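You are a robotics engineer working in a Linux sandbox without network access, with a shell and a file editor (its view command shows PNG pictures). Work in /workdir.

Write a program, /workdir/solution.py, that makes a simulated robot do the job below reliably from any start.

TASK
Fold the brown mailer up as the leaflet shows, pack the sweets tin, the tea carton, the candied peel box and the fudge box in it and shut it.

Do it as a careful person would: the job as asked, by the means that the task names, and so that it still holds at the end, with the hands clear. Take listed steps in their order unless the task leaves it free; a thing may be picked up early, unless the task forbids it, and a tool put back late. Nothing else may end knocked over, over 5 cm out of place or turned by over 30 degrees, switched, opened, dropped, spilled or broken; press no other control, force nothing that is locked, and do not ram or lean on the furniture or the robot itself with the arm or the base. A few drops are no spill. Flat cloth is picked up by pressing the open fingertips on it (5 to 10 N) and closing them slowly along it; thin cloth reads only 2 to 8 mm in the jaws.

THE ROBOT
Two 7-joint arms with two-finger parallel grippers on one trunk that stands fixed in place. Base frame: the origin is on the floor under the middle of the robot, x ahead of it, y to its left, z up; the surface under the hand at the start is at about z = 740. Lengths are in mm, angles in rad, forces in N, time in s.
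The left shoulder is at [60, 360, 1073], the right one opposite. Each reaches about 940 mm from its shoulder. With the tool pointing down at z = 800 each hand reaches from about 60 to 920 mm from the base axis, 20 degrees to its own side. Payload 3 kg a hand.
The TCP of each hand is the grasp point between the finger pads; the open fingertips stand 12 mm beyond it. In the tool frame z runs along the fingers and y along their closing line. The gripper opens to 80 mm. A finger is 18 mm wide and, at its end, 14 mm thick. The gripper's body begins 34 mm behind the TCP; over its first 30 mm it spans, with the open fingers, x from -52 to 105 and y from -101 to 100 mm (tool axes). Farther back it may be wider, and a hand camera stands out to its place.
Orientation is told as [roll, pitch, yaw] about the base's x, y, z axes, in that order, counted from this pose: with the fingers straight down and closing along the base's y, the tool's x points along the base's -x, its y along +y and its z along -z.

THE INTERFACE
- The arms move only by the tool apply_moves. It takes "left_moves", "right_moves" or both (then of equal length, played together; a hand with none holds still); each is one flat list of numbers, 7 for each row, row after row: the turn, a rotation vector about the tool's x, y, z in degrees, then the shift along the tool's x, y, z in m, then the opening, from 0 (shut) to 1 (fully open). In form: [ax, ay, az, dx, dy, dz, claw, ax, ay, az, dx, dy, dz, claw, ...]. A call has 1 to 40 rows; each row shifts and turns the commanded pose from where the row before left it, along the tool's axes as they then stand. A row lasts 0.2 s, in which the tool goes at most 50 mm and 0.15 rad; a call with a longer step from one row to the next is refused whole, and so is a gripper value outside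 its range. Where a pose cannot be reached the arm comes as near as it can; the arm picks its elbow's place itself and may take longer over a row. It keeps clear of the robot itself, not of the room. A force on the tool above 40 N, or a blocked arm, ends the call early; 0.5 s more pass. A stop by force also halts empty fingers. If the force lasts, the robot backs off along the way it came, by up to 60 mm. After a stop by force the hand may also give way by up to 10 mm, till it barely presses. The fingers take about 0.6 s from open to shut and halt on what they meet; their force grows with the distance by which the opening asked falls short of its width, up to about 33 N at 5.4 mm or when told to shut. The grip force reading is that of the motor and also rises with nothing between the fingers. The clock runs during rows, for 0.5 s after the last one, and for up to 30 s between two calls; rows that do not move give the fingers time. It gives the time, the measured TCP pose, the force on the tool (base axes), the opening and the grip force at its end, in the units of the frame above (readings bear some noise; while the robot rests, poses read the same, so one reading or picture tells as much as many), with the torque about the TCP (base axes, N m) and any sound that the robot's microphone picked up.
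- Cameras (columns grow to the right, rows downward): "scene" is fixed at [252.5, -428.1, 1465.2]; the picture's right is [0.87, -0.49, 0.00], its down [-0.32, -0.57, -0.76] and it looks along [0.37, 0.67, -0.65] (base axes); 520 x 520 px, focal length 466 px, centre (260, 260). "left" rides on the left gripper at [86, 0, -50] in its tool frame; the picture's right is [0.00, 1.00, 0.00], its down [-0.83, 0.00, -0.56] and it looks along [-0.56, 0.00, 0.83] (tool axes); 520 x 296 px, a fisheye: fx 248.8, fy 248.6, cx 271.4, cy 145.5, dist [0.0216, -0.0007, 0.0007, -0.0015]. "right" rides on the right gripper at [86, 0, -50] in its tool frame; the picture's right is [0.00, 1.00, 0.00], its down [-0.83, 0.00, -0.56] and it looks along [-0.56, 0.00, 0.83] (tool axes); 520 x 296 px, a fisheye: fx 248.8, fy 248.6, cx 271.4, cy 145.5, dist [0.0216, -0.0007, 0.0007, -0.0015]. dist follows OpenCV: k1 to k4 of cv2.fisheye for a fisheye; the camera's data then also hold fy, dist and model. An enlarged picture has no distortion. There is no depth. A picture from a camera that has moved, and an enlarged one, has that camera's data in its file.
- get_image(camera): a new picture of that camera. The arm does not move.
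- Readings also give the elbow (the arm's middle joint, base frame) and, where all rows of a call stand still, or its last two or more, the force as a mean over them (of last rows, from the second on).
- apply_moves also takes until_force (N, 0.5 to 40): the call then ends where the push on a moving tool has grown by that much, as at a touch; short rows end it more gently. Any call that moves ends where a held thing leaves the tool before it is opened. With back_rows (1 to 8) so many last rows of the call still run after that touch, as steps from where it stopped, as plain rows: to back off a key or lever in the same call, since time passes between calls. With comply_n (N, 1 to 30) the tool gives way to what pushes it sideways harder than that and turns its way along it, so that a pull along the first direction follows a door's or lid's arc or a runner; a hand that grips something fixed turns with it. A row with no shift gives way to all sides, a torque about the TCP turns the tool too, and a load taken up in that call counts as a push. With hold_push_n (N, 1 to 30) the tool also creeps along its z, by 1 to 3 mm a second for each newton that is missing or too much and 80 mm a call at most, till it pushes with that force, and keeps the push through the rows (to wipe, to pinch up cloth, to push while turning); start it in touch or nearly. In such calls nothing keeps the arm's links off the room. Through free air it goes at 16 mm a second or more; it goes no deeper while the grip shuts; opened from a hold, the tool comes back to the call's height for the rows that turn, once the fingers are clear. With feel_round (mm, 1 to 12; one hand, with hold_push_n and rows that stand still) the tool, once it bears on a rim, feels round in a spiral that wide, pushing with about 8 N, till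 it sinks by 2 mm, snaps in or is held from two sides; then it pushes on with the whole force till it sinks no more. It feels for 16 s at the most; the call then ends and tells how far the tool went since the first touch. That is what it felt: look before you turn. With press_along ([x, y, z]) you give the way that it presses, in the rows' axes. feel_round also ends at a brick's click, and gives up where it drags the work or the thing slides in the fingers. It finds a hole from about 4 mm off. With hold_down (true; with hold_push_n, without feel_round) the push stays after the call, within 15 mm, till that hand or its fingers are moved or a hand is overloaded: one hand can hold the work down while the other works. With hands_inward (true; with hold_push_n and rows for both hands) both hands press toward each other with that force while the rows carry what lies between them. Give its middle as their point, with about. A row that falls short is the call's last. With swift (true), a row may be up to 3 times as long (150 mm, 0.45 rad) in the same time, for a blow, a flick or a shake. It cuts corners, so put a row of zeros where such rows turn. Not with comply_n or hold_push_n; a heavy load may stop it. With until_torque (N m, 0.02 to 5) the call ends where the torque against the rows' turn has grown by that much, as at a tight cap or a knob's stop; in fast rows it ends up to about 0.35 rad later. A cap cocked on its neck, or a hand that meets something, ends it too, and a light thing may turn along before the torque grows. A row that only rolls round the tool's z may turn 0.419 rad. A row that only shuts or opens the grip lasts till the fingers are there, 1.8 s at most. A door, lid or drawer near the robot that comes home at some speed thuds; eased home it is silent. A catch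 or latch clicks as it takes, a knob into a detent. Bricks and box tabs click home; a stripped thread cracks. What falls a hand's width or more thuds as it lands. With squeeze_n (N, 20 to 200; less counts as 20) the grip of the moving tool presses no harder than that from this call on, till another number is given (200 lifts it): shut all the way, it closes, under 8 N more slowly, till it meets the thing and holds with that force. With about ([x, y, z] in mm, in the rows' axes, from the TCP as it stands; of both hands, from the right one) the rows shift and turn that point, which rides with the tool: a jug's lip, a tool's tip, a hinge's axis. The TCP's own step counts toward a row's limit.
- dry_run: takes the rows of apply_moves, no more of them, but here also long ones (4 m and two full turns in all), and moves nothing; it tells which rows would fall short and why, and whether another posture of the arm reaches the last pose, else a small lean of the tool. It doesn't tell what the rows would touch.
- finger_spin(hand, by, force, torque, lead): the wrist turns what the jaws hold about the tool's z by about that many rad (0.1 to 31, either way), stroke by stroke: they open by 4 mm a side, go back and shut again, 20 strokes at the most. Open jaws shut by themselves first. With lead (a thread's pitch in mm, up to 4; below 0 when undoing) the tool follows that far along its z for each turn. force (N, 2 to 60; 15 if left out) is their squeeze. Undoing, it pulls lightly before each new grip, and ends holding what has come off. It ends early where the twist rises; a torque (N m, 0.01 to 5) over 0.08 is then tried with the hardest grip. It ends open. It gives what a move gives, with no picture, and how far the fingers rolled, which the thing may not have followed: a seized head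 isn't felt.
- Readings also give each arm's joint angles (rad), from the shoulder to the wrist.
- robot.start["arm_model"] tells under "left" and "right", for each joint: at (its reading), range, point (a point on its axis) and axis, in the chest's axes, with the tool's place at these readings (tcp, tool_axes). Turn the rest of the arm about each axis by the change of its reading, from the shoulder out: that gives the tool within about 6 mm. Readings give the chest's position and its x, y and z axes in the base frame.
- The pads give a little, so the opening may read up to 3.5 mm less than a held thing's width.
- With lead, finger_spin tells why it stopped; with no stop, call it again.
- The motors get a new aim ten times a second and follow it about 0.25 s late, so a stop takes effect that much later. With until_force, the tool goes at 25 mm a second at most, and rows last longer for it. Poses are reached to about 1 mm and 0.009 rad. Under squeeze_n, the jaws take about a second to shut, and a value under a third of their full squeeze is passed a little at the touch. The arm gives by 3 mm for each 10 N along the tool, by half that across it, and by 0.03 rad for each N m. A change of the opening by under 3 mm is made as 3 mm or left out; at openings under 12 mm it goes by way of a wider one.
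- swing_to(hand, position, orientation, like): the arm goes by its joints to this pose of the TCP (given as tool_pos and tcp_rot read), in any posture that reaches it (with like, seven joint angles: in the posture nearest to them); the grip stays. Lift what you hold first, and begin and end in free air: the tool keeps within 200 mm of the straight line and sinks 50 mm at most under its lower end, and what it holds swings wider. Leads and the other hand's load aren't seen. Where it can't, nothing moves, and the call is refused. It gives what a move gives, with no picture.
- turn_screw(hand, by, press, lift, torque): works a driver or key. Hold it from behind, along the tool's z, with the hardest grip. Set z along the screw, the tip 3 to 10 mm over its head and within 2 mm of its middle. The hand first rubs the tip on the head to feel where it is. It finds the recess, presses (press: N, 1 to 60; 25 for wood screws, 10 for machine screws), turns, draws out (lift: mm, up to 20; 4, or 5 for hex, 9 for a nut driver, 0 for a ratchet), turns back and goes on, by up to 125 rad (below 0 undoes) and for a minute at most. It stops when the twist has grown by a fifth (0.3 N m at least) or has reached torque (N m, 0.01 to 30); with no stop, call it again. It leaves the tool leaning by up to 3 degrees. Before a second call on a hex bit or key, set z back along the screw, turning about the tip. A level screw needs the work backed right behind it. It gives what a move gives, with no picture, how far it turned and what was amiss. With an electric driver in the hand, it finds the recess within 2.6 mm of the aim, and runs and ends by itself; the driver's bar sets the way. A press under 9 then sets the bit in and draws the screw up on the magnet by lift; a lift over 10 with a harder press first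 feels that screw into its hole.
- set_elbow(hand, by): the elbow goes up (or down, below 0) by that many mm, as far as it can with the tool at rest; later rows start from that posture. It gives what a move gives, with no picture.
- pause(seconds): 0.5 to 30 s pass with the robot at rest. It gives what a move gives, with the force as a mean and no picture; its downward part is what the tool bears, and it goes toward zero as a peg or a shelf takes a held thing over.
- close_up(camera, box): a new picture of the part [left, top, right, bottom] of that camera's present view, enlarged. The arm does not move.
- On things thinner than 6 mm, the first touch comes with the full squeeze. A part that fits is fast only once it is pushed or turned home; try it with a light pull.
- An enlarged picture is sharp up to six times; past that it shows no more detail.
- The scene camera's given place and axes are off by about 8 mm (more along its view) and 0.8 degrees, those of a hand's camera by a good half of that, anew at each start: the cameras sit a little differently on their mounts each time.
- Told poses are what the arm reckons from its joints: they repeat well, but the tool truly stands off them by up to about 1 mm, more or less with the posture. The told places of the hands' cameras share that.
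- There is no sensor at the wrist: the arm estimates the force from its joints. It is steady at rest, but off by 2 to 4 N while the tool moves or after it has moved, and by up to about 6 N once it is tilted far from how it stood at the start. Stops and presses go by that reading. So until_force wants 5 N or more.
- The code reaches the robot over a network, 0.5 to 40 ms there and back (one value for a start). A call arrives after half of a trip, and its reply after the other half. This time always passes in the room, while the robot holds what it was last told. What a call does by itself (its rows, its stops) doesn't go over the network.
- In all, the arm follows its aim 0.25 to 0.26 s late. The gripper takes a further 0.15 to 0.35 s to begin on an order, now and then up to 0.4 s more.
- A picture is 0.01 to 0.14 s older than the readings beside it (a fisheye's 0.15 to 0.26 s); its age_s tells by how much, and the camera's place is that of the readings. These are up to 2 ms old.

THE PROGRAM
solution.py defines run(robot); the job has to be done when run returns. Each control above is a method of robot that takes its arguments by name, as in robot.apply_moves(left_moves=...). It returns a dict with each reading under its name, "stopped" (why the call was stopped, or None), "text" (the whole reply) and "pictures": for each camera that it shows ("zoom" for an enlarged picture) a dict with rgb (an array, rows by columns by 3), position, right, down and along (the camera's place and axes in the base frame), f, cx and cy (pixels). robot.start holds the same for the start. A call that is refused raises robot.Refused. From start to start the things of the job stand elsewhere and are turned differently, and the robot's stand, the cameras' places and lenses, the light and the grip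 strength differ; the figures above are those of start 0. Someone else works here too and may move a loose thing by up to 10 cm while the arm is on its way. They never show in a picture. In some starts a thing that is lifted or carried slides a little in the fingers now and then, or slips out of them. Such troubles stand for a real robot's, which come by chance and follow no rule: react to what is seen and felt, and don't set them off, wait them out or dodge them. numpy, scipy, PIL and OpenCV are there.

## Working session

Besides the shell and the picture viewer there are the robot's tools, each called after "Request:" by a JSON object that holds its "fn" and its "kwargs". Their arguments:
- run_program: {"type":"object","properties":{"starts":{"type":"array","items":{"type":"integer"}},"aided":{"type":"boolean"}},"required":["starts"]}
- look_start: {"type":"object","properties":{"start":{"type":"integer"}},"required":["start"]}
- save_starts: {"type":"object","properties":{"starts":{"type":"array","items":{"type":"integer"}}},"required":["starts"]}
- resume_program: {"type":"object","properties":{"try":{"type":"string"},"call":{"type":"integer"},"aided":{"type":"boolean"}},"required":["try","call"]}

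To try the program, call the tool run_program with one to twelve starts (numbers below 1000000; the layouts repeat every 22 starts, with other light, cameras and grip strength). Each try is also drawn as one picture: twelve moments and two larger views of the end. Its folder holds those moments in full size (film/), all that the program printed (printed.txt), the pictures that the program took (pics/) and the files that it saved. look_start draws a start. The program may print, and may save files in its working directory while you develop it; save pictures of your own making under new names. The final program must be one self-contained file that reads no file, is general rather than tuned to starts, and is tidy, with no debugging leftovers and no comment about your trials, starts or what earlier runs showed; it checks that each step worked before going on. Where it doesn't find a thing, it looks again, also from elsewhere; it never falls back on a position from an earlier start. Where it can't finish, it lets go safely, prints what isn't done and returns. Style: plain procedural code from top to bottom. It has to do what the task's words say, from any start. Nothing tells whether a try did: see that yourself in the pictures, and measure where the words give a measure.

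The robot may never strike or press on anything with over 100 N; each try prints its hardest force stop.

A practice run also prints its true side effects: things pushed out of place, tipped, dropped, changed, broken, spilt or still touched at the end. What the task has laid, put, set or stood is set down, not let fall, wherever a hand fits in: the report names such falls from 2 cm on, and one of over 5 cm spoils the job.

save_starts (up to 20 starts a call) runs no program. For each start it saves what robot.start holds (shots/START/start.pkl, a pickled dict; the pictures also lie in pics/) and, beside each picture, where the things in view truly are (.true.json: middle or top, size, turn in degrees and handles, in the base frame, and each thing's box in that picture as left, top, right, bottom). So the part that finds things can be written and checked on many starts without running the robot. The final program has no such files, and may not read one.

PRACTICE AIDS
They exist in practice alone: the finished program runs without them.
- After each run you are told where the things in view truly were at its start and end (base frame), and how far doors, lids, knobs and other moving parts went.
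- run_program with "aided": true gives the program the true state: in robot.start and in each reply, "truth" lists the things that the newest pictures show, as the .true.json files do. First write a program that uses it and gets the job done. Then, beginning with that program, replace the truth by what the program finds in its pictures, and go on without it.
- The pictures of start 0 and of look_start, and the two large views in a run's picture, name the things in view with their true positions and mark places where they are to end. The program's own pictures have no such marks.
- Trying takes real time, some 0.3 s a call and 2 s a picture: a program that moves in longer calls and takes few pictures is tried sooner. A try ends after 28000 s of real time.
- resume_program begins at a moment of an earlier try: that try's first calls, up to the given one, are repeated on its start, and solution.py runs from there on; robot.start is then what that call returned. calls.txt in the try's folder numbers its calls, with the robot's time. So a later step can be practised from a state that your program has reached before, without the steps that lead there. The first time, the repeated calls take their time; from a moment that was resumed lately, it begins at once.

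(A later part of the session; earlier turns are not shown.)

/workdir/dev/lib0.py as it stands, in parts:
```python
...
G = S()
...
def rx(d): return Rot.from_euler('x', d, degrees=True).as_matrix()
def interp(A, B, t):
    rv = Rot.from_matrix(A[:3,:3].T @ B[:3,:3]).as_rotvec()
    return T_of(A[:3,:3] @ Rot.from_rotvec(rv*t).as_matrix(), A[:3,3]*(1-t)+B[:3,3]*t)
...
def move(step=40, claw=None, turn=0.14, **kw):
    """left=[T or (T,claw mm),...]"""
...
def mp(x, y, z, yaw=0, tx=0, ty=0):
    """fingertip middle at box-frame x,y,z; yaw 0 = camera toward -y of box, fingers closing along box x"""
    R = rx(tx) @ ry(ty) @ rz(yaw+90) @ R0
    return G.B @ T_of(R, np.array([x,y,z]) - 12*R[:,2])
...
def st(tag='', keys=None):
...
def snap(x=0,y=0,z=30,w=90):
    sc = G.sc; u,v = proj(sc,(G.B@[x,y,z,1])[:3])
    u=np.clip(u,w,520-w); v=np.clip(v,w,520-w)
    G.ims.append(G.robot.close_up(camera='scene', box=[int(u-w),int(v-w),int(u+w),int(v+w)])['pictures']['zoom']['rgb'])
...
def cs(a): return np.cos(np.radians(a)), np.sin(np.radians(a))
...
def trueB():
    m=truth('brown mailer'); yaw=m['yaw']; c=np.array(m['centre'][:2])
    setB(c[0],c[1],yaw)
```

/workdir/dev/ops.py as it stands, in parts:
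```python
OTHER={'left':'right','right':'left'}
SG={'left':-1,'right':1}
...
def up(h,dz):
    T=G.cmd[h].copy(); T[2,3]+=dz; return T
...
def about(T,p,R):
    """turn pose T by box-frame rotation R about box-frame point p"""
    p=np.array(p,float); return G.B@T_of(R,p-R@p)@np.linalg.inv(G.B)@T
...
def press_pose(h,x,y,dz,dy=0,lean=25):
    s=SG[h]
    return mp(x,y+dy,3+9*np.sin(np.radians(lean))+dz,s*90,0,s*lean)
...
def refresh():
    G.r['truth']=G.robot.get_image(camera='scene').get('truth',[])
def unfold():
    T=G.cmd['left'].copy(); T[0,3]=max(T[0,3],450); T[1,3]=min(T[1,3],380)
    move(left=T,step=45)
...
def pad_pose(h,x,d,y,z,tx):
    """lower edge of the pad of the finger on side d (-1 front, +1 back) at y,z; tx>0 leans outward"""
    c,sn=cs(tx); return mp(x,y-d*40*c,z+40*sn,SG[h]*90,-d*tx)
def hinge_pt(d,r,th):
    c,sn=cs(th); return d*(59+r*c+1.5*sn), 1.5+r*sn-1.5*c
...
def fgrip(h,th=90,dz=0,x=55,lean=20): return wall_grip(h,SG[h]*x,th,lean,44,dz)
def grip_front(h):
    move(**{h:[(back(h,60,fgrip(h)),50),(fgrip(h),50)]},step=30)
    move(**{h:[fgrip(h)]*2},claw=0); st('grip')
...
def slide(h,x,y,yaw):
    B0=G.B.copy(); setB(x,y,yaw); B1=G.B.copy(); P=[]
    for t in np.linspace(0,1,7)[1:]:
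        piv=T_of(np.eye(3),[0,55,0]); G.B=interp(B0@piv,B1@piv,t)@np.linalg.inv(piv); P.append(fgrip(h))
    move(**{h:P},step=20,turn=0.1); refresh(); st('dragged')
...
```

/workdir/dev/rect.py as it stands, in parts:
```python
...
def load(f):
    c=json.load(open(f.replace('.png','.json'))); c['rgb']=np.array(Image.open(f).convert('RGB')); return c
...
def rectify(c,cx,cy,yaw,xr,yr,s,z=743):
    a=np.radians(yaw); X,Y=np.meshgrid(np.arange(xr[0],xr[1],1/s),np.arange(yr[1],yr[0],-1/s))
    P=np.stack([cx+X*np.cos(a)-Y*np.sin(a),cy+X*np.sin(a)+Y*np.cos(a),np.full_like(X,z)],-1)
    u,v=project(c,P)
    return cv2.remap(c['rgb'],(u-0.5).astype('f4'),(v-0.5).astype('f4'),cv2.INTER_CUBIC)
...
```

```bash
cd /workdir; cat dev/ops.py; cat dev/e16.py; cat dev/e18.py; cat dev/e13.py
```

```text
OTHER={'left':'right','right':'left'}
SG={'left':-1,'right':1}
def ang(name):
    return angles().get(name)
def look():
    G.robot.get_image(camera='scene'); 
def up(h,dz):
    T=G.cmd[h].copy(); T[2,3]+=dz; return T
def back(h,d,T=None):
    return (G.cmd[h] if T is None else T)@T_of(np.eye(3),[0,0,-d])
def park(h,z=230):
    return mp(SG[h]*180,0,z,SG[h]*60)
def wall_grip(h,x,th=90,lean=0,d=38,dz=0):
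    c,s=cs(th)
    return mp(x,-59-d*c,1.5+d*s+dz,SG[h]*90,90-th,SG[h]*lean)
def edge(th,L=61.5):
    c,sn=cs(th); return -59-L*c-1.5*sn, 1.5+L*sn-1.5*c
def front_lift(H='left'):
    L=OTHER[H]; s=SG[H]
    hold=lambda dz,dy=0: mp(s*60,45+dy,3+9*np.sin(np.radians(25))+dz,s*90,0,s*25)
    pin=lambda y,z: mp(-s*60,y-14,z,-s*90)
    move(**{H:hold(80),L:pin(-126,80)},claw={H:80,L:0})
    move(**{H:hold(5),L:pin(-126,5)},step=20)
    move(**{H:hold(-10,-2),L:pin(-126,-3)},step=2.5); st('hold')
    z0=tip(L)[2]
    move(**{L:[pin(-126,z0-0.8),pin(-120.5,z0-0.8),pin(-120.5+8,z0-2)],H:[hold(-10,-2),hold(-10,-2),hold(-10,-5)]},step=1.5); st('pre')
    for ths in ((5,10,15,20),(25,30,35),(40,45,50)):
        P=[]
        for th in ths:
            ye,ze=edge(th,61.5-np.interp(th,(0,50),(8,6)))
            P.append(pin(ye,z0-1.5+ze))
        move(**{L:P},step=5); st(f'th{th}')
    move(**{L:[pin(-112,45),pin(-128,35),pin(-128,3)],H:hold(-8,-2)},step=15); st('rel')
    P=[]
    for th in (10,15,20,30,40,50,60,70,80,88):
        ye,ze=edge(th); P.append(pin(ye+np.interp(th,(10,40,90),(2,4,4)),z0+max(2,ze-12)))
    move(**{L:P},step=6); st(f'th{th}')
    move(**{L:pin(-112,55)},step=15); st('rel')
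    move(**{H:hold(30),L:pin(-125,100)},step=20); st('up')
    move(**{H:[hold(150),park(H)],L:pin(-100,150)})
def front_twist(h,th0,x):
    if th0<45: raise Abort()
    g=lambda th,dz=0: wall_grip(h,x,th,0,38,dz)
    move(**{h:[back(h,70,g(th0)),g(th0)]},claw=40,step=25); st('at')
    move(**{h:[g(th0)]*4},claw=0); st('grip')
    move(**{h:[g(90,-1.5),g(105,-1.5),g(114,-1.5)]},turn=0.08); st('twist')
    move(**{h:[g(100,-1),g(90,0)]},turn=0.08); st('back')
    move(**{h:[g(90)]*3},claw=40); st('open')
def about(T,p,R):
    """turn pose T by box-frame rotation R about box-frame point p"""
    p=np.array(p,float); return G.B@T_of(R,p-R@p)@np.linalg.inv(G.B)@T
def rep(tag,*names):
    a=angles(); print(tag,G.r['clock'],{n:a.get(n) for n in names})
def ear_pose(h,al,sy,rho=38,z=28,tx=0,lean=10):
    s=SG[h]; c,sn=cs(al)
    e=np.array([c,-sy*sn]); n=np.array([sn,sy*c])
    p=np.array([90,sy*59])+rho*e+(1.5+9*abs(n[0])+14*abs(n[1]))*n
    return mp(s*p[0],p[1],z,s*90,tx,s*lean)
def front_ear(h,top=150):
    P=lambda al: ear_pose(h,al,-1,tx=10*min(1,max(al,0)/90))
    move(**{h:[back(h,70,P(-12)),P(-12)]},claw=0,step=30); st('ear0')
    move(**{h:[P(a) for a in np.arange(0,top+1,15)]},step=12); st('ear1')
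    G.r=G.robot.pause(seconds=4)
    move(**{h:[P(top-20),P(top-45),P(top-70),up(h,0)@np.eye(4)][:3]},step=15); st('ear2')
    move(**{h:back(h,70)})
def side_pose(h,uA,z,w,y=-8,ty=0):
    """uA: pad plane of the inner finger"""
    return (mp(SG[h]*(uA+w/2),y,z,0,0,SG[h]*ty),w)
def cam(h):
    r=G.robot.get_image(camera=h); im=r['pictures'][h]['rgb']; G.r['truth']=r.get('truth',[])
    G.ims.append(np.vstack([im,np.zeros((520-296,520,3),np.uint8)]) if any(i.shape[0]==520 for i in G.ims) else im)
def side_wall(h,hold):
    H=OTHER[h]; s=SG[h]
    A=lambda u,z,w=0,**k: side_pose(h,u,z,w,**k)
    def arc(th,w=0,r=126,low=10,ty=15):
        c,sn=cs(th); u=93+r*c+1.5*sn; z=1.5+r*sn
        c2,s2=cs(ty); d=14+w/2
        return (mp(s*(u+d*c2-low*s2),-8,z-d*s2-low*c2,0,0,s*ty),w)
    rolled=about(hold,[-s*93,0,0],ry(-s*14))
    move(**{h:[A(232,120),A(234,18,ty=15)],H:[rolled,rolled]},step=30); cam(H); st('rolled')
    move(**{h:[A(224,20,ty=15),arc(16)],H:[rolled,hold]},step=5); cam(H); st('engaged')
    move(**{h:[arc(t) for t in (24,32,40)]},step=12); cam(H); st('40')
    move(**{h:[arc(50,10),arc(60,25),arc(70,44,ty=8),arc(80,44,low=25,ty=0)]},step=12); cam(H); st('80')
    move(**{h:[A(109,88,44)]},step=12); cam(H); st('raised')
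    move(**{h:[A(98,84,44),A(89,78,44)]},step=5); cam(H); st('over1')
    move(**{h:[A(80,70,44),A(72,66,44)]},step=5); cam(H); st('over2')
    move(**{h:[A(64,60,44),A(62,42,44)]},step=6); cam(H); st('down')
    move(**{h:[A(67.5,27,44)]},step=6); cam(H); st('down2')
    for w in (30,20,14,11):
        move(**{h:[A(89.5-w/2,27,w)]*3}); st(f'w{w}')
    cam(H)
    move(**{h:[A(89.5-15,27,30)]*3}); st('open')
    move(**{h:[A(89.5-15,90,30)]},step=20); cam(H); st('away')
def press_pose(h,x,y,dz,dy=0,lean=25):
    s=SG[h]
    return mp(x,y+dy,3+9*np.sin(np.radians(lean))+dz,s*90,0,s*lean)
def front_pad(H='left'):
    L=OTHER[H]; s=SG[H]
    hold=lambda dz,dy=0: press_pose(H,s*60,45,dz,dy)
    def pad(y,z,w=80,tx=4,lean=0):
        c,sn=cs(tx); return (mp(-s*55,y+w/2*c,z+w/2*sn,-s*90,tx,-s*lean),w)
    move(**{H:hold(80),L:pad(-127,80)},claw={H:80,L:80})
    move(**{H:hold(5),L:pad(-127,6)},step=20)
    move(**{H:hold(-8,-2),L:pad(-127,-1.5)},step=2.5); st('hold')
    z0=tip(L)[2]-40*np.sin(np.radians(4))
    move(**{L:[pad(-127,z0-0.5),pad(-120.5,z0-0.5),pad(-120.5+4,z0-1)],H:[hold(-8,-2),hold(-8,-2),hold(-8,-4)]},step=1.5); st('pre')
    for ths in ((5,10,15),(20,25,30),(35,40,45)):
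        P=[]
        for th in ths:
            ye,ze=edge(th,61.5-4)
            P.append(pad(ye,z0-1+ze))
        move(**{L:P},step=5); st(f'th{th}')
    P=[]
    for th,w,low,tx,lean in ((55,60,6,4,5),(65,45,10,3,10),(75,30,13,2,15),(85,16,15,0,20)):
        ye,ze=edge(th); P.append(pad(ye,ze-low,w,tx,lean))
    g=wall_grip(L,-s*55,90,25,46)
    move(**{L:P+[(g,10),(g,0),(g,0)],H:hold(-6,-2)},step=10); st('grip')
    move(**{H:hold(30)},step=20); st('up')
    move(**{H:[hold(100),park(H)]})
def twist(L,top=122):
    s=SG[L]
    g=lambda th,dz=0: wall_grip(L,s*55,th,25,46,dz)
    move(**{L:[g(90,-2),g(105,-2),g(top,-2)]},turn=0.1); cam(L); st('twist')
    G.r=G.robot.pause(seconds=3)
    move(**{L:[g(105,-2),g(90,0)]},turn=0.1); st('back')
def base_pose(L,th,phi):
    s=SG[L]
    return about(wall_grip(L,s*55,phi,25,46),[0,59,1.5],rx(-th))
def raise_base(L,top=58):
    H=OTHER[L]; s=SG[H]
    hold=lambda dz,dy=0: press_pose(H,s*50,137,dz,dy)
    move(**{H:[hold(100),hold(5)]},claw=80,step=30)
    move(**{H:[hold(-5,-2)]},step=2.5); st('press')
    f=lambda th: base_pose(L,th,np.interp(th,(0,30,60),(90,65,58)))
    move(**{L:[f(t) for t in np.linspace(10,top,6)]},step=15); cam(L); st('raised')
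    G.r=G.robot.pause(seconds=1.5)
    move(**{L:[f(t) for t in np.linspace(top-10,0,6)]},step=15); st('lowered')
    move(**{H:[hold(3),mp(s*50,110,60,s*90,0,s*25),mp(s*70,60,130,s*90,0,s*25)]},step=15); cam(H); st('free')
def refresh():
    G.r['truth']=G.robot.get_image(camera='scene').get('truth',[])
def unfold():
    T=G.cmd['left'].copy(); T[0,3]=max(T[0,3],450); T[1,3]=min(T[1,3],380)
    move(left=T,step=45)
def byaw(): return np.degrees(np.arctan2(G.B[1,0],G.B[0,0]))
def drag(h,x,y,yaw):
    g=lambda dz=0: wall_grip(h,SG[h]*40,90,15,42,dz)
    move(**{h:[(back(h,60,g()),50),(g(),50)]},step=30)
    move(**{h:[g()]*2},claw=0); st('grip')
    B0=G.B.copy(); setB(x,y,yaw); B1=G.B.copy(); P=[]
    for t in np.linspace(0,1,7)[1:]:
        piv=T_of(np.eye(3),[0,55,0]); G.B=interp(B0@piv,B1@piv,t)@np.linalg.inv(piv); P.append(g())
    move(**{h:P},step=20,turn=0.1); refresh(); st('dragged')
    move(**{h:[g()]*2},claw=50)
    move(**{h:[(back(h,70),80)]},step=30); refresh(); st('up')
def flap_hold(h,dz,x=200):
    return mp(SG[h]*x,0,3+dz,SG[h]*90)
def pad_pose(h,x,d,y,z,tx):
    """lower edge of the pad of the finger on side d (-1 front, +1 back) at y,z; tx>0 leans outward"""
    c,sn=cs(tx); return mp(x,y-d*40*c,z+40*sn,SG[h]*90,-d*tx)
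def hinge_pt(d,r,th):
    c,sn=cs(th); return d*(59+r*c+1.5*sn), 1.5+r*sn-1.5*c
def front_a(h):
    H=OTHER[h]; x=SG[h]*30
    P=lambda y,z,tx=-0.7: mp(x,y-9*cs(tx)[0],z-9*cs(tx)[1],0,tx)
    hold=lambda dz,dy=0: mp(0,12+dy,3+9*cs(15)[1]+dz,180,-15)
    move(**{H:hold(80),h:P(-127,80)},claw={H:80,h:0},step=45)
    move(**{H:hold(5),h:P(-127,5)},step=25)
    move(**{H:hold(-8,-2),h:P(-127,-1.5)},step=2.5)
    z0=max(tip(h)[2],-0.5)+1.6
    e=-120
    move(**{h:[P(-127,z0),P(-127,z0),P(e,z0)]},step=2)
    for i in range(8):
        f=-(G.B[:3,:3].T@G.r[h+'_force'])[1]
        if f>8: break
        e+=min(2,(9.5-f)/1.8); move(**{h:P(e,z0)},step=0.8)
    dy=tip(h)[1]+9+120.5; ov=e+120.5-dy; st(f'fed {e:.1f} {ov:.1f}')
    move(**{h:[P(e+0.5,z0+7)]},step=1); st('lift')
    def A(th):
        y,z=hinge_pt(-1,61.5-ov,th); return P(y+dy,z+z0,np.interp(th,(15,50),(-0.7,8)))
    move(**{h:[A(t) for t in range(10,31,5)]},step=1.4); st('30')
    move(**{h:[A(t) for t in range(35,56,5)]},step=2); st('55')
    move(**{h:[P(-112,42,8),P(-130,35),P(-135,70)],H:[hold(-7,-2),hold(-7,-2),hold(60)]},step=15); st('rel')
def pin(h,x,y,z,lean=20):
    return mp(x,y-14,z+9*cs(lean)[1],SG[h]*90,0,SG[h]*lean)
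def front_b(h,top=145):
    H=OTHER[h]; P=lambda y,z: pin(h,SG[h]*55,y,z)
    hold=lambda dz: press_pose(H,SG[H]*60,90,dz,0,18)
    move(**{h:[P(-128,60),P(-126,4)],H:[hold(60),hold(5)]},step=30)
    move(**{H:hold(-6)},step=3); st('hold2')
    Q=[]
    for th in (10,15,20,30,40,50,60,70,80,90):
        y,z=hinge_pt(-1,61.5,th); Q.append(P(y+np.interp(th,(10,40),(2,3)),max(4,z-13)))
    move(**{h:Q[:5]},step=4); st('40')
    move(**{h:Q[5:]},step=8); st('90')
    C=lambda th: P(*hinge_pt(-1,49,th))
    move(**{h:[C(t) for t in np.linspace(100,top,5)]},step=8); st('top')
    G.r=G.robot.pause(seconds=4)
    move(**{h:[C(t) for t in np.linspace(top-15,75,4)]},step=15); st('rel')
    move(**{h:up(h,70),H:hold(100)},step=30); refresh(); st('up')
    if ang('front wall')<70: raise Abort()
def fgrip(h,th=90,dz=0,x=55,lean=20): return wall_grip(h,SG[h]*x,th,lean,44,dz)
def grip_front(h):
    move(**{h:[(back(h,60,fgrip(h)),50),(fgrip(h),50)]},step=30)
    move(**{h:[fgrip(h)]*2},claw=0); st('grip')
def let_go(h):
    move(**{h:[G.cmd[h]]*2},claw=50)
    move(**{h:[(back(h,70),80)]},step=30)
def slide(h,x,y,yaw):
    B0=G.B.copy(); setB(x,y,yaw); B1=G.B.copy(); P=[]
    for t in np.linspace(0,1,7)[1:]:
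        piv=T_of(np.eye(3),[0,55,0]); G.B=interp(B0@piv,B1@piv,t)@np.linalg.inv(piv); P.append(fgrip(h))
    move(**{h:P},step=20,turn=0.1); refresh(); st('dragged')
def crease_back(h,top=58):
    H=OTHER[h]
    hold=lambda dz,dy=0: press_pose(H,SG[H]*55,137,dz,dy,18)
    move(**{H:[hold(100),hold(5)]},claw=80,step=40)
    move(**{H:[hold(-5,-2)]},step=3); st('press')
    f=lambda th: about(fgrip(h,np.interp(th,(0,40,60),(90,70,68))),[0,59,1.5],rx(-th))
    move(**{h:[f(t) for t in np.linspace(10,top,6)]},step=15); st('raised'); snap(0,0,50,130)
    G.r=G.robot.pause(seconds=1.5)
    move(**{h:[f(t) for t in np.linspace(top-10,0,6)]},step=15); st('lowered')
    move(**{H:[hold(3),mp(SG[H]*60,115,50,SG[H]*90,0,SG[H]*18),mp(SG[H]*150,60,90,SG[H]*90)]},step=15); refresh(); st('free')
    move(**{H:[flap_hold(H,40),flap_hold(H,5)]},step=30)
    move(**{H:flap_hold(H,-5)},step=3); st('hold2')
    let_go(h)
def back3(h,x=0,top=150):
    H=OTHER[h]; P=lambda y,z,tx=0: pad_pose(h,x,1,y,z,tx)
    move(**{h:[mp(x,0,150,SG[h]*90),P(310,150),P(305,40)]},claw=80,step=45); refresh(); st('behind'); snap(0,100,50,130)
    def A(th):
        y,z=hinge_pt(1,235,th); return P(y,max(z-20,30))
    for ths in ((10,15,20,25),(30,37,45,55),(65,75,90)):
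        move(**{h:[A(t) for t in ths]},step=15); st(f'th{ths[-1]}')
    C=lambda th: P(*hinge_pt(1,215,th),0)
    move(**{h:[C(t) for t in np.linspace(100,top,6)]},step=25); st('top'); snap(0,0,50,130)
    G.r=G.robot.pause(seconds=4)
    move(**{h:[C(t) for t in np.linspace(top-10,75,7)]},step=30); st('rel')
    move(**{h:up(h,60),H:flap_hold(H,100)},step=30); refresh(); st('up'); snap(0,0,50,130)
def main(robot):
    trueB(); unfold()
    h='right' if byaw()>-70 else 'left'; H=OTHER[h]
    move(**{H:mp(SG[H]*150,60,230,SG[H]*100),h:mp(SG[h]*150,-120,230,0)},step=45)
    front_a(h); trueB(); front_b(h); trueB()
    c=(G.B@[0,55,0,1])[:2]
    move(**{H:mp(SG[H]*250,45,200,SG[H]*70)},step=45)
    grip_front(h)
    slide(h,min(c[0]-55,480),c[1],-90)
    if h=='right':
        let_go(h); refresh(); trueB(); move(right=mp(200,0,200,90),step=45); grip_front('left')
    crease_back('left')
    back3('left')
def prep():
    trueB(); unfold()
    h='right' if byaw()>-122 else 'left'; H=OTHER[h]
    move(**{H:mp(SG[H]*120,90,230,SG[H]*100),h:mp(SG[h]*150,-120,230,0)},step=45)
    return h,H
def main(robot):
    h,H=prep()
    front_a(h); print(G.r['left_elbow'])
def main(robot):
    setB(566,153,-94)
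    g=lambda dz=0: wall_grip('right',40,90,25,42,dz)
    h='left';H='right'
    A=lambda u,z,w=0,**k: side_pose(h,u,z,w,**k)
    G.cmd['right']=g(-3); G.cmd['left']=A(67.5,27,44)[0]; G.claw={'left':44/80,'right':0}
    def Pn(u,ty,cl=0,z=37):
        c,s=cs(ty)
        return (mp(-(u-9*s),-8,z-9*c,0,0,-ty),cl)
    move(**{h:[Pn(84,-10,30)]*2}); st('a')
    move(**{h:[Pn(88,-10,0)]*4}); st('b')
    for ty in (8,0,-5,-10,-14):
        move(**{h:[Pn(89.5,ty)]*2}); cam(H); st(f'{ty}')
    move(**{h:[Pn(89.5,-14,30)]*3}); cam(H); st('open')
    move(**{h:[Pn(89.5,-5,30),A(89.5-15,90,30)]},step=20); cam(H); st('away')
```

View /workdir/start0/pics/000_scene.png

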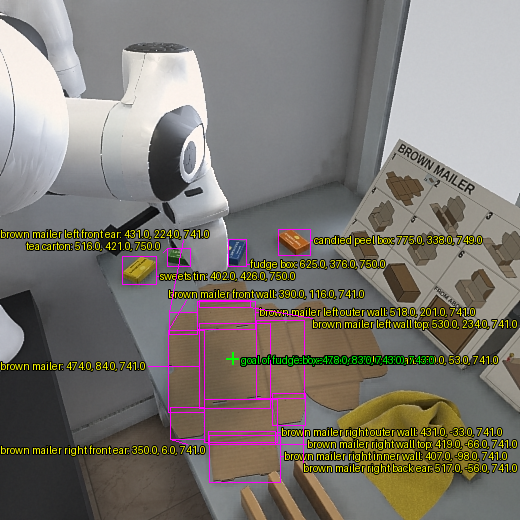

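View /workdir/runs/003_start1/leaf.png

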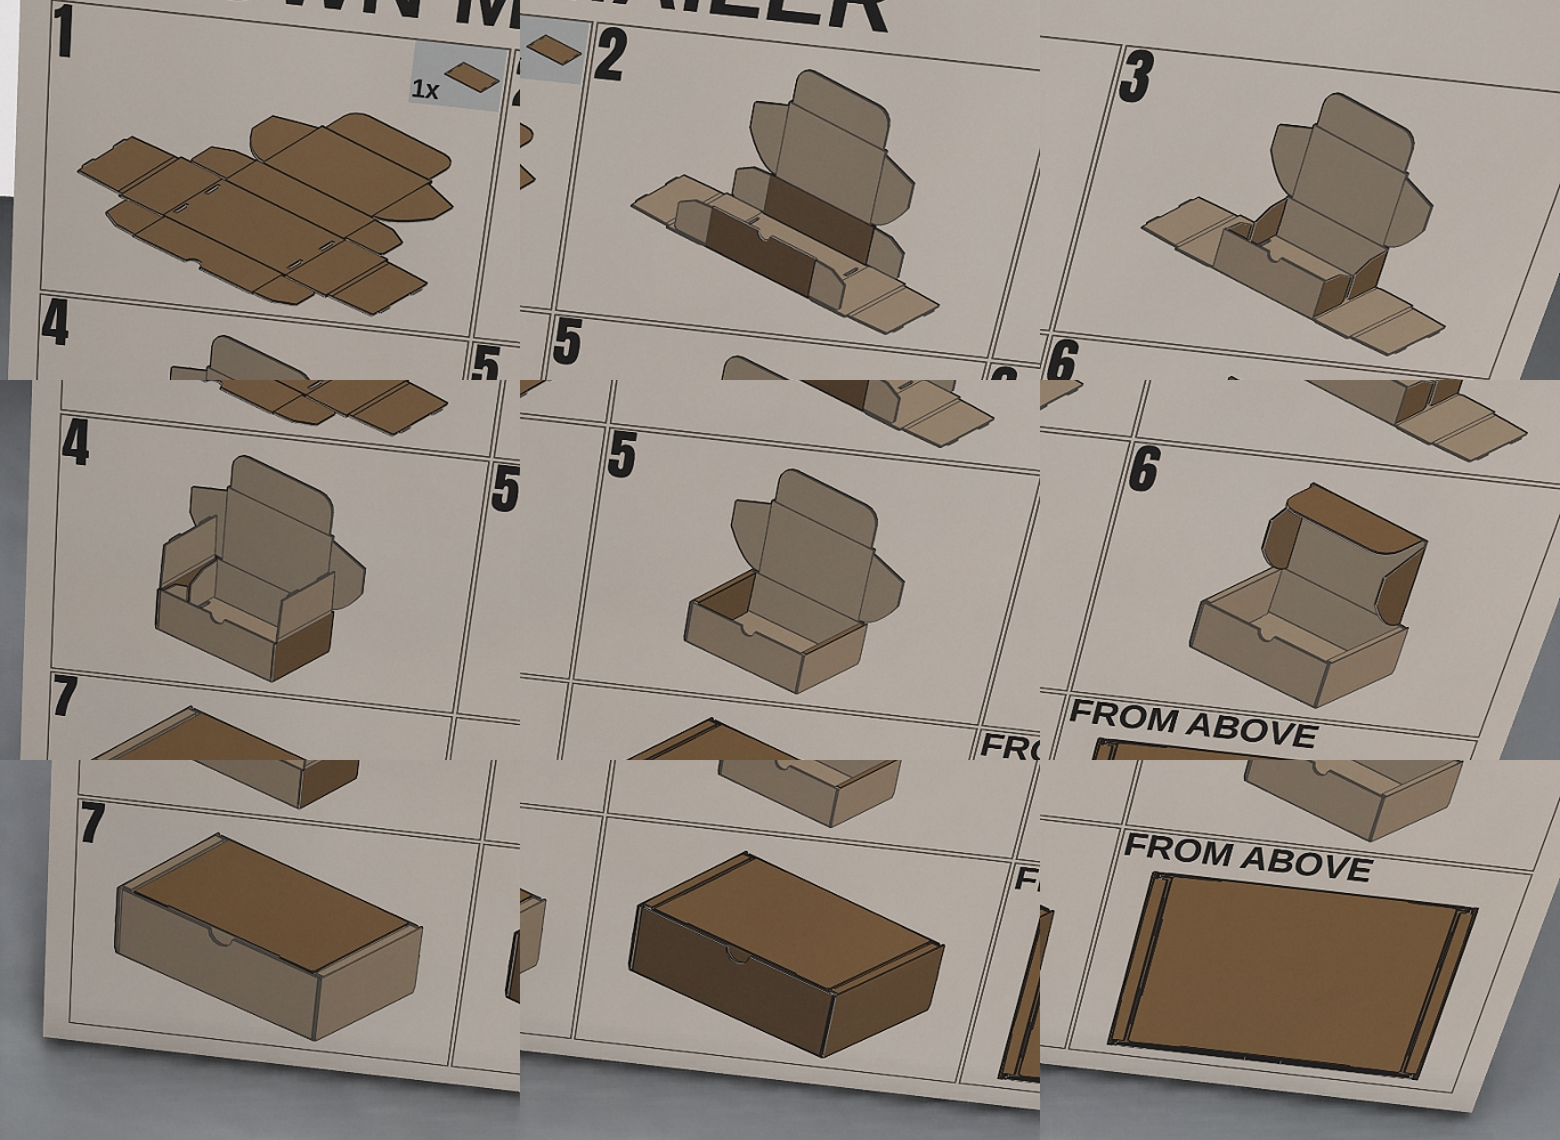

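```bash
cd /workdir; cat dev/top.py; cat dev/rect.py; cat dev/kin.py; ls pics; ls shots/0 shots/0/pics; cat shots/0/pics/*scene*.true.json | head -c 3500
```

```text
import sys,pickle; sys.path.insert(0,'dev')
from rect import *
ims=[]
for i in [0,1,2,3,6,7,9,11,12,13,16,18]:
    s=pickle.load(open(f'shots/{i}/start.pkl','rb'))
    c=s['pictures']['scene']
    xr=(-700,700); yr=(150,1150); sc=0.42
    im=rectify(c,0,0,-90,xr,yr,sc,740)
    for sy in (360,-360):
        cv2.circle(im,(int((-sy-xr[0])*sc),int((yr[1]-60)*sc)),int(790*sc),(255,0,0) if sy>0 else (0,0,255),1)
    for x in range(200,1150,100):
        for y in range(-700,700,100): cv2.circle(im,(int((-y-xr[0])*sc),int((yr[1]-x)*sc)),2 if (x==500 and y==0) else 1,(255,255,0),-1)
    cv2.putText(im,str(i),(5,20),0,0.7,(0,255,0),2)
    ims.append(im)
Image.fromarray(np.vstack([np.hstack(ims[i:i+3]) for i in range(0,12,3)])).save('pics/a.png')
import numpy as np, cv2, json
from PIL import Image
def load(f):
    c=json.load(open(f.replace('.png','.json'))); c['rgb']=np.array(Image.open(f).convert('RGB')); return c
def project(c,P):
    d=P-np.array(c['position']); x=d@np.array(c['right']); y=d@np.array(c['down']); z=d@np.array(c['along'])
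    if c.get('model')=='fisheye':
        r=np.hypot(x,y)+1e-9; th=np.arctan2(r,z); k=c['dist']; td=th*(1+k[0]*th**2+k[1]*th**4+k[2]*th**6+k[3]*th**8)
        return c['f']*td*x/r+c['cx'], c['fy']*td*y/r+c['cy']
    return c['f']*x/z+c['cx'], c['f']*y/z+c['cy']
def rectify(c,cx,cy,yaw,xr,yr,s,z=743):
    a=np.radians(yaw); X,Y=np.meshgrid(np.arange(xr[0],xr[1],1/s),np.arange(yr[1],yr[0],-1/s))
    P=np.stack([cx+X*np.cos(a)-Y*np.sin(a),cy+X*np.sin(a)+Y*np.cos(a),np.full_like(X,z)],-1)
    u,v=project(c,P)
    return cv2.remap(c['rgb'],(u-0.5).astype('f4'),(v-0.5).astype('f4'),cv2.INTER_CUBIC)
def grid(im,xr,yr,s,step=20):
    im=im.copy()
    for x in range(int(np.ceil(xr[0]/step))*step,xr[1],step):
        for y in range(int(np.ceil(yr[0]/step))*step,yr[1],step):
            cv2.circle(im,(int((x-xr[0])*s),int((yr[1]-y)*s)),1,(255,0,0),-1)
        cv2.putText(im,str(x),(int((x-xr[0])*s)-10,12),0,0.4,(255,255,0))
    for y in range(int(np.ceil(yr[0]/step))*step,yr[1],step):
        cv2.putText(im,str(y),(0,int((yr[1]-y)*s)+4),0,0.4,(255,255,0))
    return im
import numpy as np, pickle
from scipy.spatial.transform import Rotation as Rot
R0=np.diag([-1.,1,-1])
M=pickle.load(open('/workdir/shots/5/start.pkl','rb'))['arm_model']
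def fk(h,q):
    m=M[h]; R=np.eye(3); t=np.array([0,0,1073.]); P=[];A=[]
    for p,a,q0,qi in zip(m['point'],m['axis'],m['at'],q):
        p=np.array(p); a=np.array(a)/np.linalg.norm(a)
        P.append(R@p+t); A.append(R@a)
        r=Rot.from_rotvec(a*(qi-q0)).as_matrix(); t=t+R@(p-r@p); R=R@r
    x=R@np.array(m['tcp'])+t; Rt=R@np.array(m['tool_axes']).T
    J=np.vstack([np.array([np.cross(a,x-p) for p,a in zip(P,A)]).T/1000,np.array(A).T])
    return x,Rt,J,P
def nullv(h,q):
    n=np.linalg.svd(fk(h,q)[2])[2][-1]; return n*np.sign(n[0])
if __name__=='__main__':
    import sys
    np.set_printoptions(precision=2,suppress=True,linewidth=200)
    L=[eval(l) for l in open(sys.argv[1])]; h=sys.argv[2]
    for a,b in zip(L,L[1:]):
        q=np.array(a[h+'_joint angles']); q1=np.array(b[h+'_joint angles'])
        x0,Ra,_,_=fk(h,q); x1,Rb,_,_=fk(h,q1)
        if np.linalg.norm(x1-x0)<10: continue
        rv=Rot.from_matrix(Rb@Ra.T).as_rotvec()
        for t in np.linspace(0,1,41)[1:]:
            x,R,J,P=fk(h,q); Rg=Rot.from_rotvec(rv*t).as_matrix()@Ra
            q=q+np.linalg.pinv(J)@np.r_[(x0+(x1-x0)*t-x)/1000,Rot.from_matrix(Rg@R.T).as_rotvec()]
        n=nullv(h,q1)
        print(b['clock'],x1.round(),'q',q1,'extra %.2f'%((q1-q)@n),'n',n)
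a.png
mont0.png
mont1.png
shots/0:
pics
start.pkl

shots/0/pics:
000_left.json
000_left.png
000_left.true.json
000_right.json
000_right.png
000_right.true.json
000_scene.json
000_scene.png
000_scene.true.json
{"time_s": 0.0, "things": [{"name": "brown mailer", "centre": [474.0, 84.0, 741.0], "size": [186.0, 118.0, 3.0], "yaw": -110.0, "tilt": 0, "foot_top_z": [740.0, 743.0], "box": [199, 323, 270, 408]}, {"name": "sweets tin", "centre": [402.0, 426.0, 750.0], "size": [70.0, 46.0, 20.0], "yaw": -148.0, "tilt": 0, "foot_top_z": [740.0, 760.0], "box": [122, 256, 156, 284]}, {"name": "brown mailer inside", "top": [478.0, 83.0, 743.0], "size": [142.0, 91.0], "yaw": -110.0}, {"name": "tea carton", "centre": [516.0, 421.0, 750.0], "size": [76.0, 46.0, 20.0], "yaw": -43.0, "tilt": 0, "foot_top_z": [740.0, 760.0], "box": [167, 248, 190, 266]}, {"name": "candied peel box", "centre": [775.0, 338.0, 749.0], "size": [76.0, 44.0, 19.0], "yaw": -84.0, "tilt": 0, "foot_top_z": [740.0, 759.0], "box": [278, 229, 310, 255]}, {"name": "fudge box", "centre": [625.0, 376.0, 750.0], "size": [72.0, 44.0, 20.0], "yaw": 46.0, "tilt": 0, "foot_top_z": [740.0, 760.0], "box": [228, 239, 246, 266]}, {"name": "brown mailer front wall", "centre": [390.0, 116.0, 741.0], "moves": "turns", "axis": [0.35, 0.94, 0.0], "pivot": [419.0, 105.0, 741.0], "now": 0.0, "shut_open": [90.0, 0.0], "box": [168, 330, 204, 412]}, {"name": "brown mailer right front ear", "centre": [350.0, 6.0, 741.0], "handles": [[347.0, -14.0, 741.0]], "moves": "turns", "axis": [-0.94, 0.35, 0.0], "pivot": [357.0, 32.0, 741.0], "now": -0.0, "shut_open": [90.0, 0.0], "box": [170, 407, 204, 439]}, {"name": "brown mailer right outer wall", "centre": [431.0, -33.0, 741.0], "moves": "turns", "axis": [-0.94, 0.35, 0.0], "pivot": [442.0, -3.0,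 741.0], "now": -0.0, "shut_open": [90.0, 0.0], "box": [204, 399, 277, 442]}, {"name": "brown mailer right wall top", "centre": [419.0, -66.0, 741.0], "moves": "turns", "axis": [-0.94, 0.35, 0.0], "pivot": [420.0, -62.0, 741.0], "now": 0.0, "shut_open": [90.0, 0.0], "box": [208, 431, 275, 444]}, {"name": "brown mailer back wall", "centre": [559.0, 53.0, 741.0], "moves": "turns", "axis": [-0.35, -0.94, 0.0], "pivot": [530.0, 64.0, 741.0], "now": -0.0, "shut_open": [90.0, 0.0], "box": [256, 320, 304, 398]}, {"name": "brown mailer right inner wall", "centre": [407.0, -98.0, 741.0], "handles": [[398.0, -120.0, 741.0]], "moves": "turns", "axis": [-0.94, 0.35, 0.0], "pivot": [417.0, -69.0, 741.0], "now": 0.0, "shut_open": [90.0, 0.0], "box": [209, 435, 280, 482]}, {"name": "brown mailer right back ear", "centre": [517.0, -56.0, 741.0], "handles": [[506.0, -74.0, 741.0]], "moves": "turns", "axis": [-0.94, 0.35, 0.0], "pivot": [528.0, -32.0, 741.0], "now": 0.0, "shut_open": [90.0, 0.0], "box": [272, 393, 305, 425]}, {"name": "brown mailer left front ear", "centre": [431.0, 224.0, 741.0], "handles": [[442.0, 242.0, 741.0]], "moves": "turns", "axis": [0.94, -0.35, 0.0], "pivot": [420.0, 200.0, 741.0], "now": -0.0, "shut_open": [90.0, 0.0], "box": [169, 312, 197, 334]}, {"name": "brown mailer left outer wall", "centre": [518.0, 201.0, 741.0], "moves": "turns", "axis": [0.94, -0.35, 0.0], "pivot": [507.0, 172.0, 741.0], "now": -0.0, "shut_open": [90.0, 0.0], "box": [197, 301, 255, 329]}, {"name": "brown mailer left wall top", "centre": [530.0, 234.0, 741.0], "moves": "turns", "axis": [0.94, -0.35, 0.0], "pivot": [529.0, 231.0, 741.0], "now": 0.0, "shut_open": [90.0, 0.0], "box": [199, 300, 250, 307]}]}
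```

```bash
cd /workdir; cat > dev/top2.py <<'E'
import sys,pickle; sys.path.insert(0,'dev')
from rect import *
ims=[]
for i in range(20):
    s=pickle.load(open(f'shots/{i}/start.pkl','rb'))
    c=s['pictures']['scene']
    xr=(-600,700); yr=(150,1050); sc=0.36
    im=rectify(c,0,0,-90,xr,yr,sc,740)
    for x in range(200,1150,100):
        for y in range(-700,700,100): cv2.circle(im,(int((-y-xr[0])*sc),int((yr[1]-x)*sc)),2 if (x==500 and y==0) else 1,(255,255,0),-1)
    cv2.putText(im,str(i),(5,20),0,0.7,(0,255,0),2)
    ims.append(im)
Image.fromarray(np.vstack([np.hstack(ims[i:i+4]) for i in range(0,20,4)])).save('pics/a.png')
E
python3 dev/top2.py
```

```text
(no output)
```

View /workdir/pics/a.png

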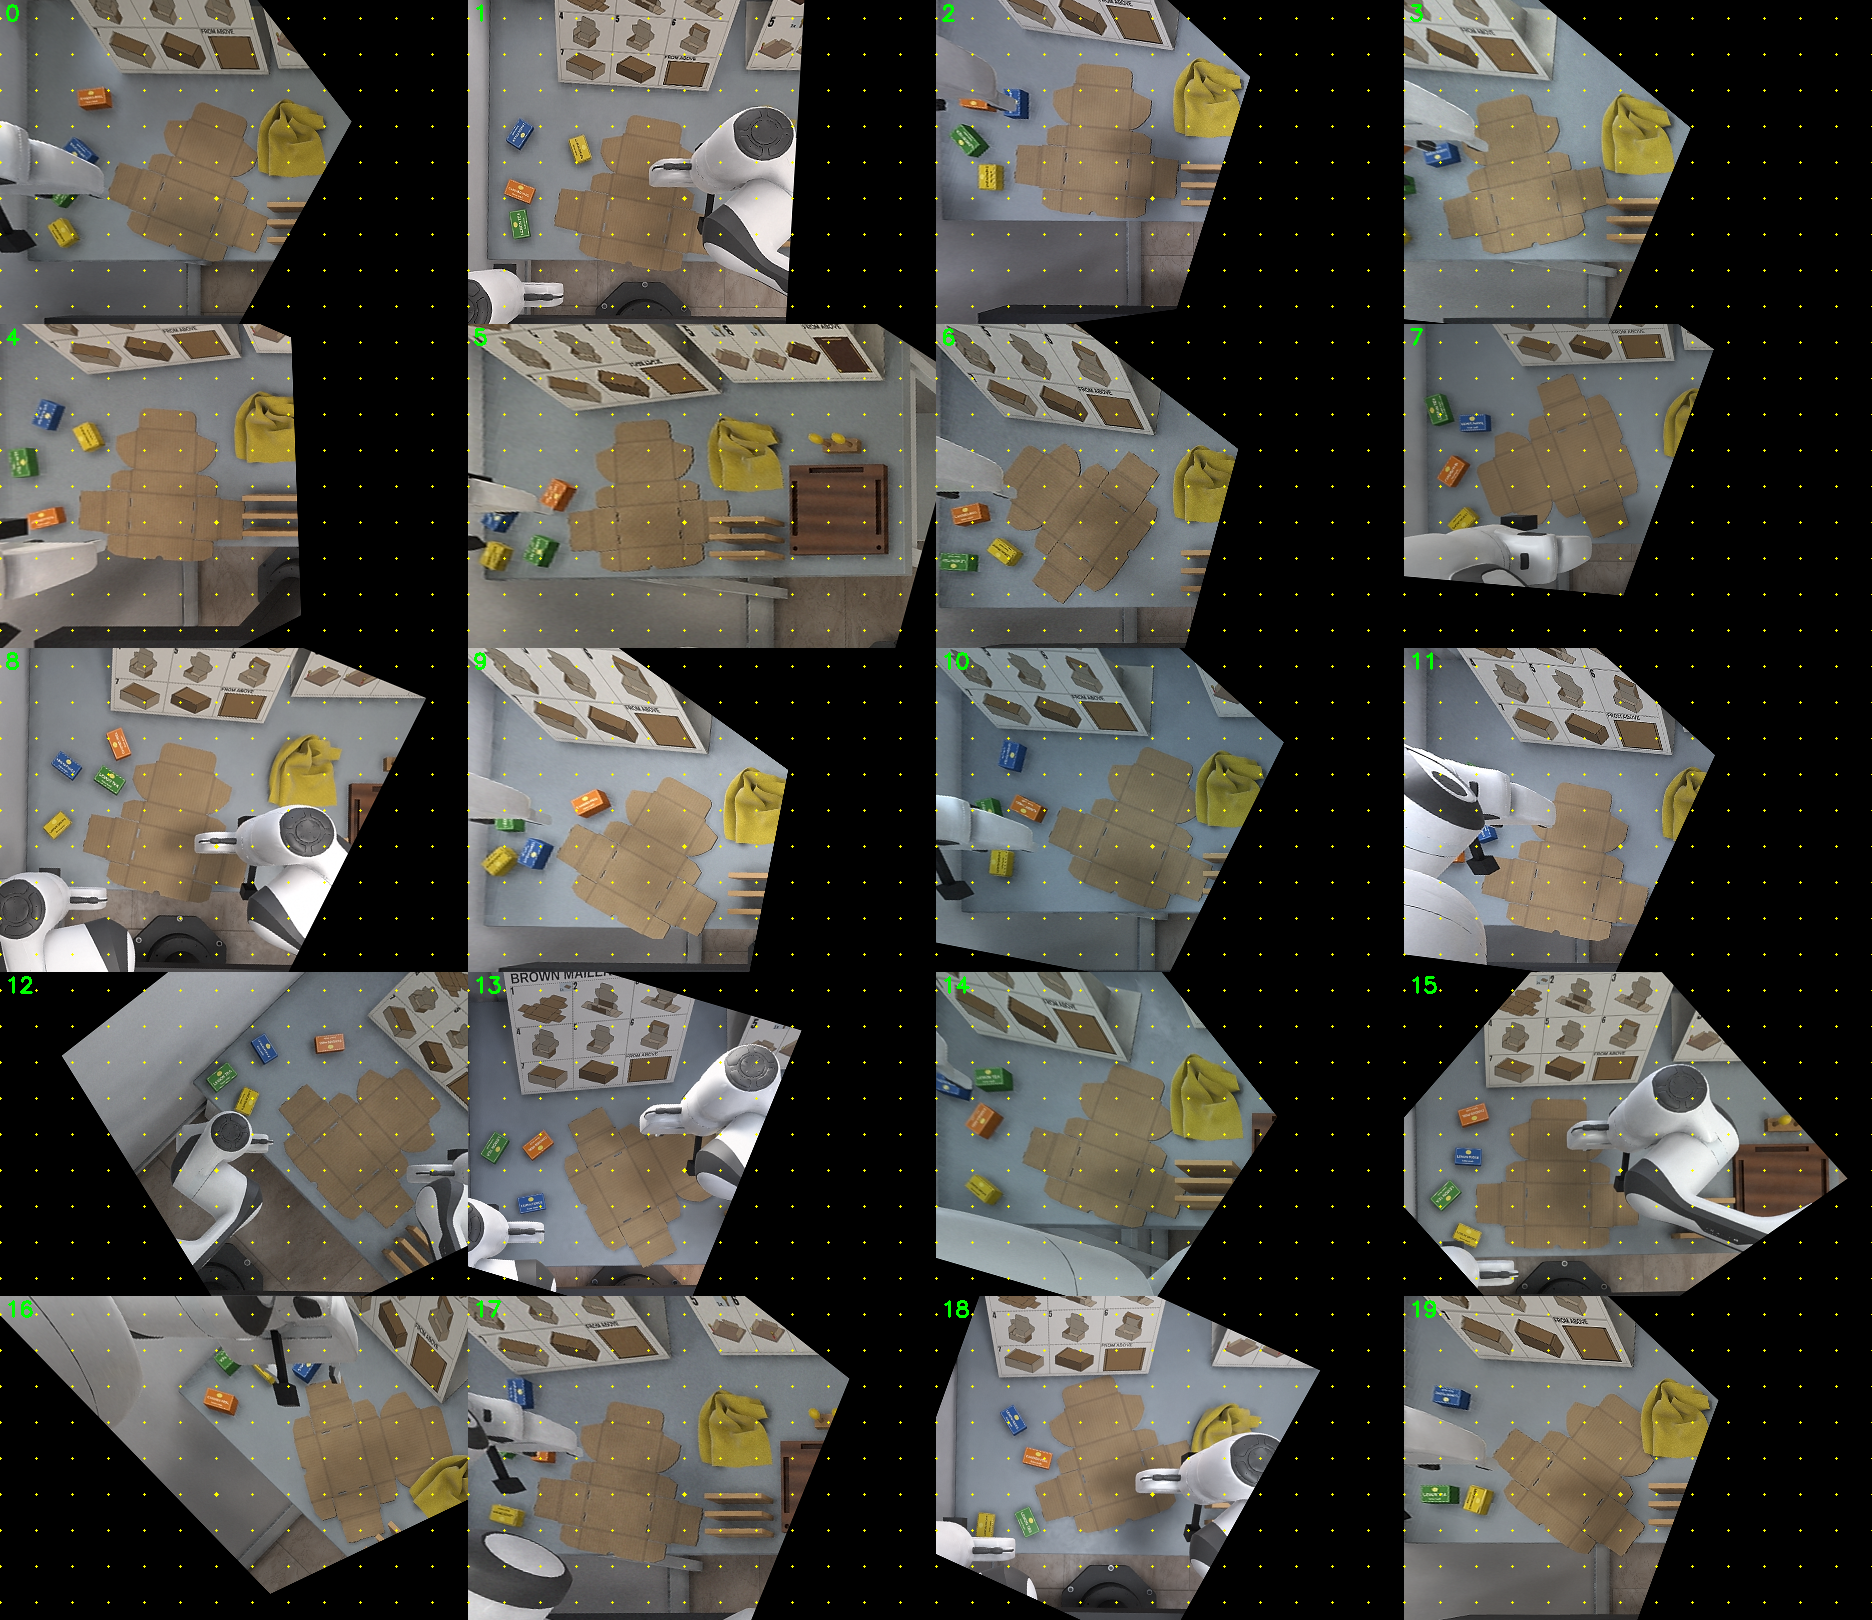

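```bash
cd /workdir; cat > dev/ops2.py <<'E'
def edge_pose(x,y,z,tx):
    """closed finger in line, its rear lower edge at y,z, leaning toward the front by tx"""
    c,s=cs(tx); return mp(x,y-9*c,z-9*s,0,tx)
def front_wall(h='right',top=145):
    H=OTHER[h]; x=SG[h]*38
    hold=lambda dz,dy=0: mp(SG[H]*25,20+dy,3+9*cs(24)[1]+dz,180,-24)
    def P(th,feed,low=12):
        tx=np.interp(th,(0,60,130),(12,15,32)); c,s=cs(tx)
        if th<90-tx:
            y,z=hinge_pt(-1,61.5-feed,th); return edge_pose(x,y+low*s,z-low*c,tx)
        return edge_pose(x,*hinge_pt(-1,61.5-feed-low,th),tx)
    move(**{H:hold(80),h:edge_pose(x,-128,80,12)},claw={H:80,h:0},step=45)
    move(**{H:hold(5),h:edge_pose(x,-128,5,12)},step=25)
    move(**{H:hold(-6,-2),h:P(0,-6,13)},step=4); st('hold')
    move(**{h:[P(0,2),P(6,4),P(15,4)]},step=2); st('15')
    move(**{h:[P(t,4) for t in (25,35,45)]},step=4); st('45')
    move(**{h:[P(t,f) for t,f in ((55,3),(65,2),(75,1),(90,0))]},step=8); st('90')
    move(**{h:[P(t,0) for t in np.linspace(100,top,5)]},step=8); st('top'); snap(0,-30,50,90)
    G.r=G.robot.pause(seconds=4)
    move(**{h:[P(t,0) for t in np.linspace(top-15,75,4)]},step=15); st('rel')
    move(**{h:up(h,70),H:hold(100)},step=30); refresh(); st('up')
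def back_wall(h='left',x=-20,top=150):
    H=OTHER[h]; P=lambda y,z,tx=0: pad_pose(h,x,1,y,z,tx)
    move(**{h:[P(290,150),P(305,100),P(303,20)]},claw=80,step=45); refresh(); st('behind'); snap(0,150,50,130)
    def A(th):
        y,z=hinge_pt(1,233,th); return P(y,z-12)
    for ths in ((8,15,20),(25,30,37,45),(55,65,75)):
        move(**{h:[A(t) for t in ths]},step=10); refresh(); st(f'th{ths[-1]}')
    snap(0,100,100,130)
E
cat > dev/f1.py <<'E'
def main(robot):
    trueB(); unfold()
    move(left=mp(-120,90,230,-100),right=mp(150,-120,230,0),step=45)
    front_wall(); trueB()
    move(left=mp(-150,90,150,-90),step=45)
    grip_front('right')
    slide('right',528,138,-90); trueB()
    h='right'; H='left'; top=58
    hold=lambda dz,dy=0: press_pose(H,SG[H]*55,137,dz,dy,18)
    move(**{H:[hold(100),hold(5)]},claw=80,step=40)
    move(**{H:[hold(-5,-2)]},step=3); st('press')
    f=lambda th: about(fgrip(h,np.interp(th,(0,40,60),(90,70,68))),[0,59,1.5],rx(-th))
    move(**{h:[f(t) for t in np.linspace(10,top,6)]},step=15); refresh(); st('raised'); snap(0,0,50,130)
    G.r=G.robot.pause(seconds=3)
    move(**{h:[f(t) for t in np.linspace(top-10,0,6)]},step=15); st('lowered')
    move(**{H:[hold(3),press_pose(H,-60,120,50,0,18),press_pose(H,-60,120,130,0,5)]},step=15); refresh(); st('free')
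    back_wall()
E
cat dev/mk.sh; sh dev/mk.sh lib0.py ops.py ops2.py f1.py
```

```text
#!/bin/bash
cd /workdir/dev; cat "$@" > ../solution.py; python3 -m py_compile ../solution.py
```

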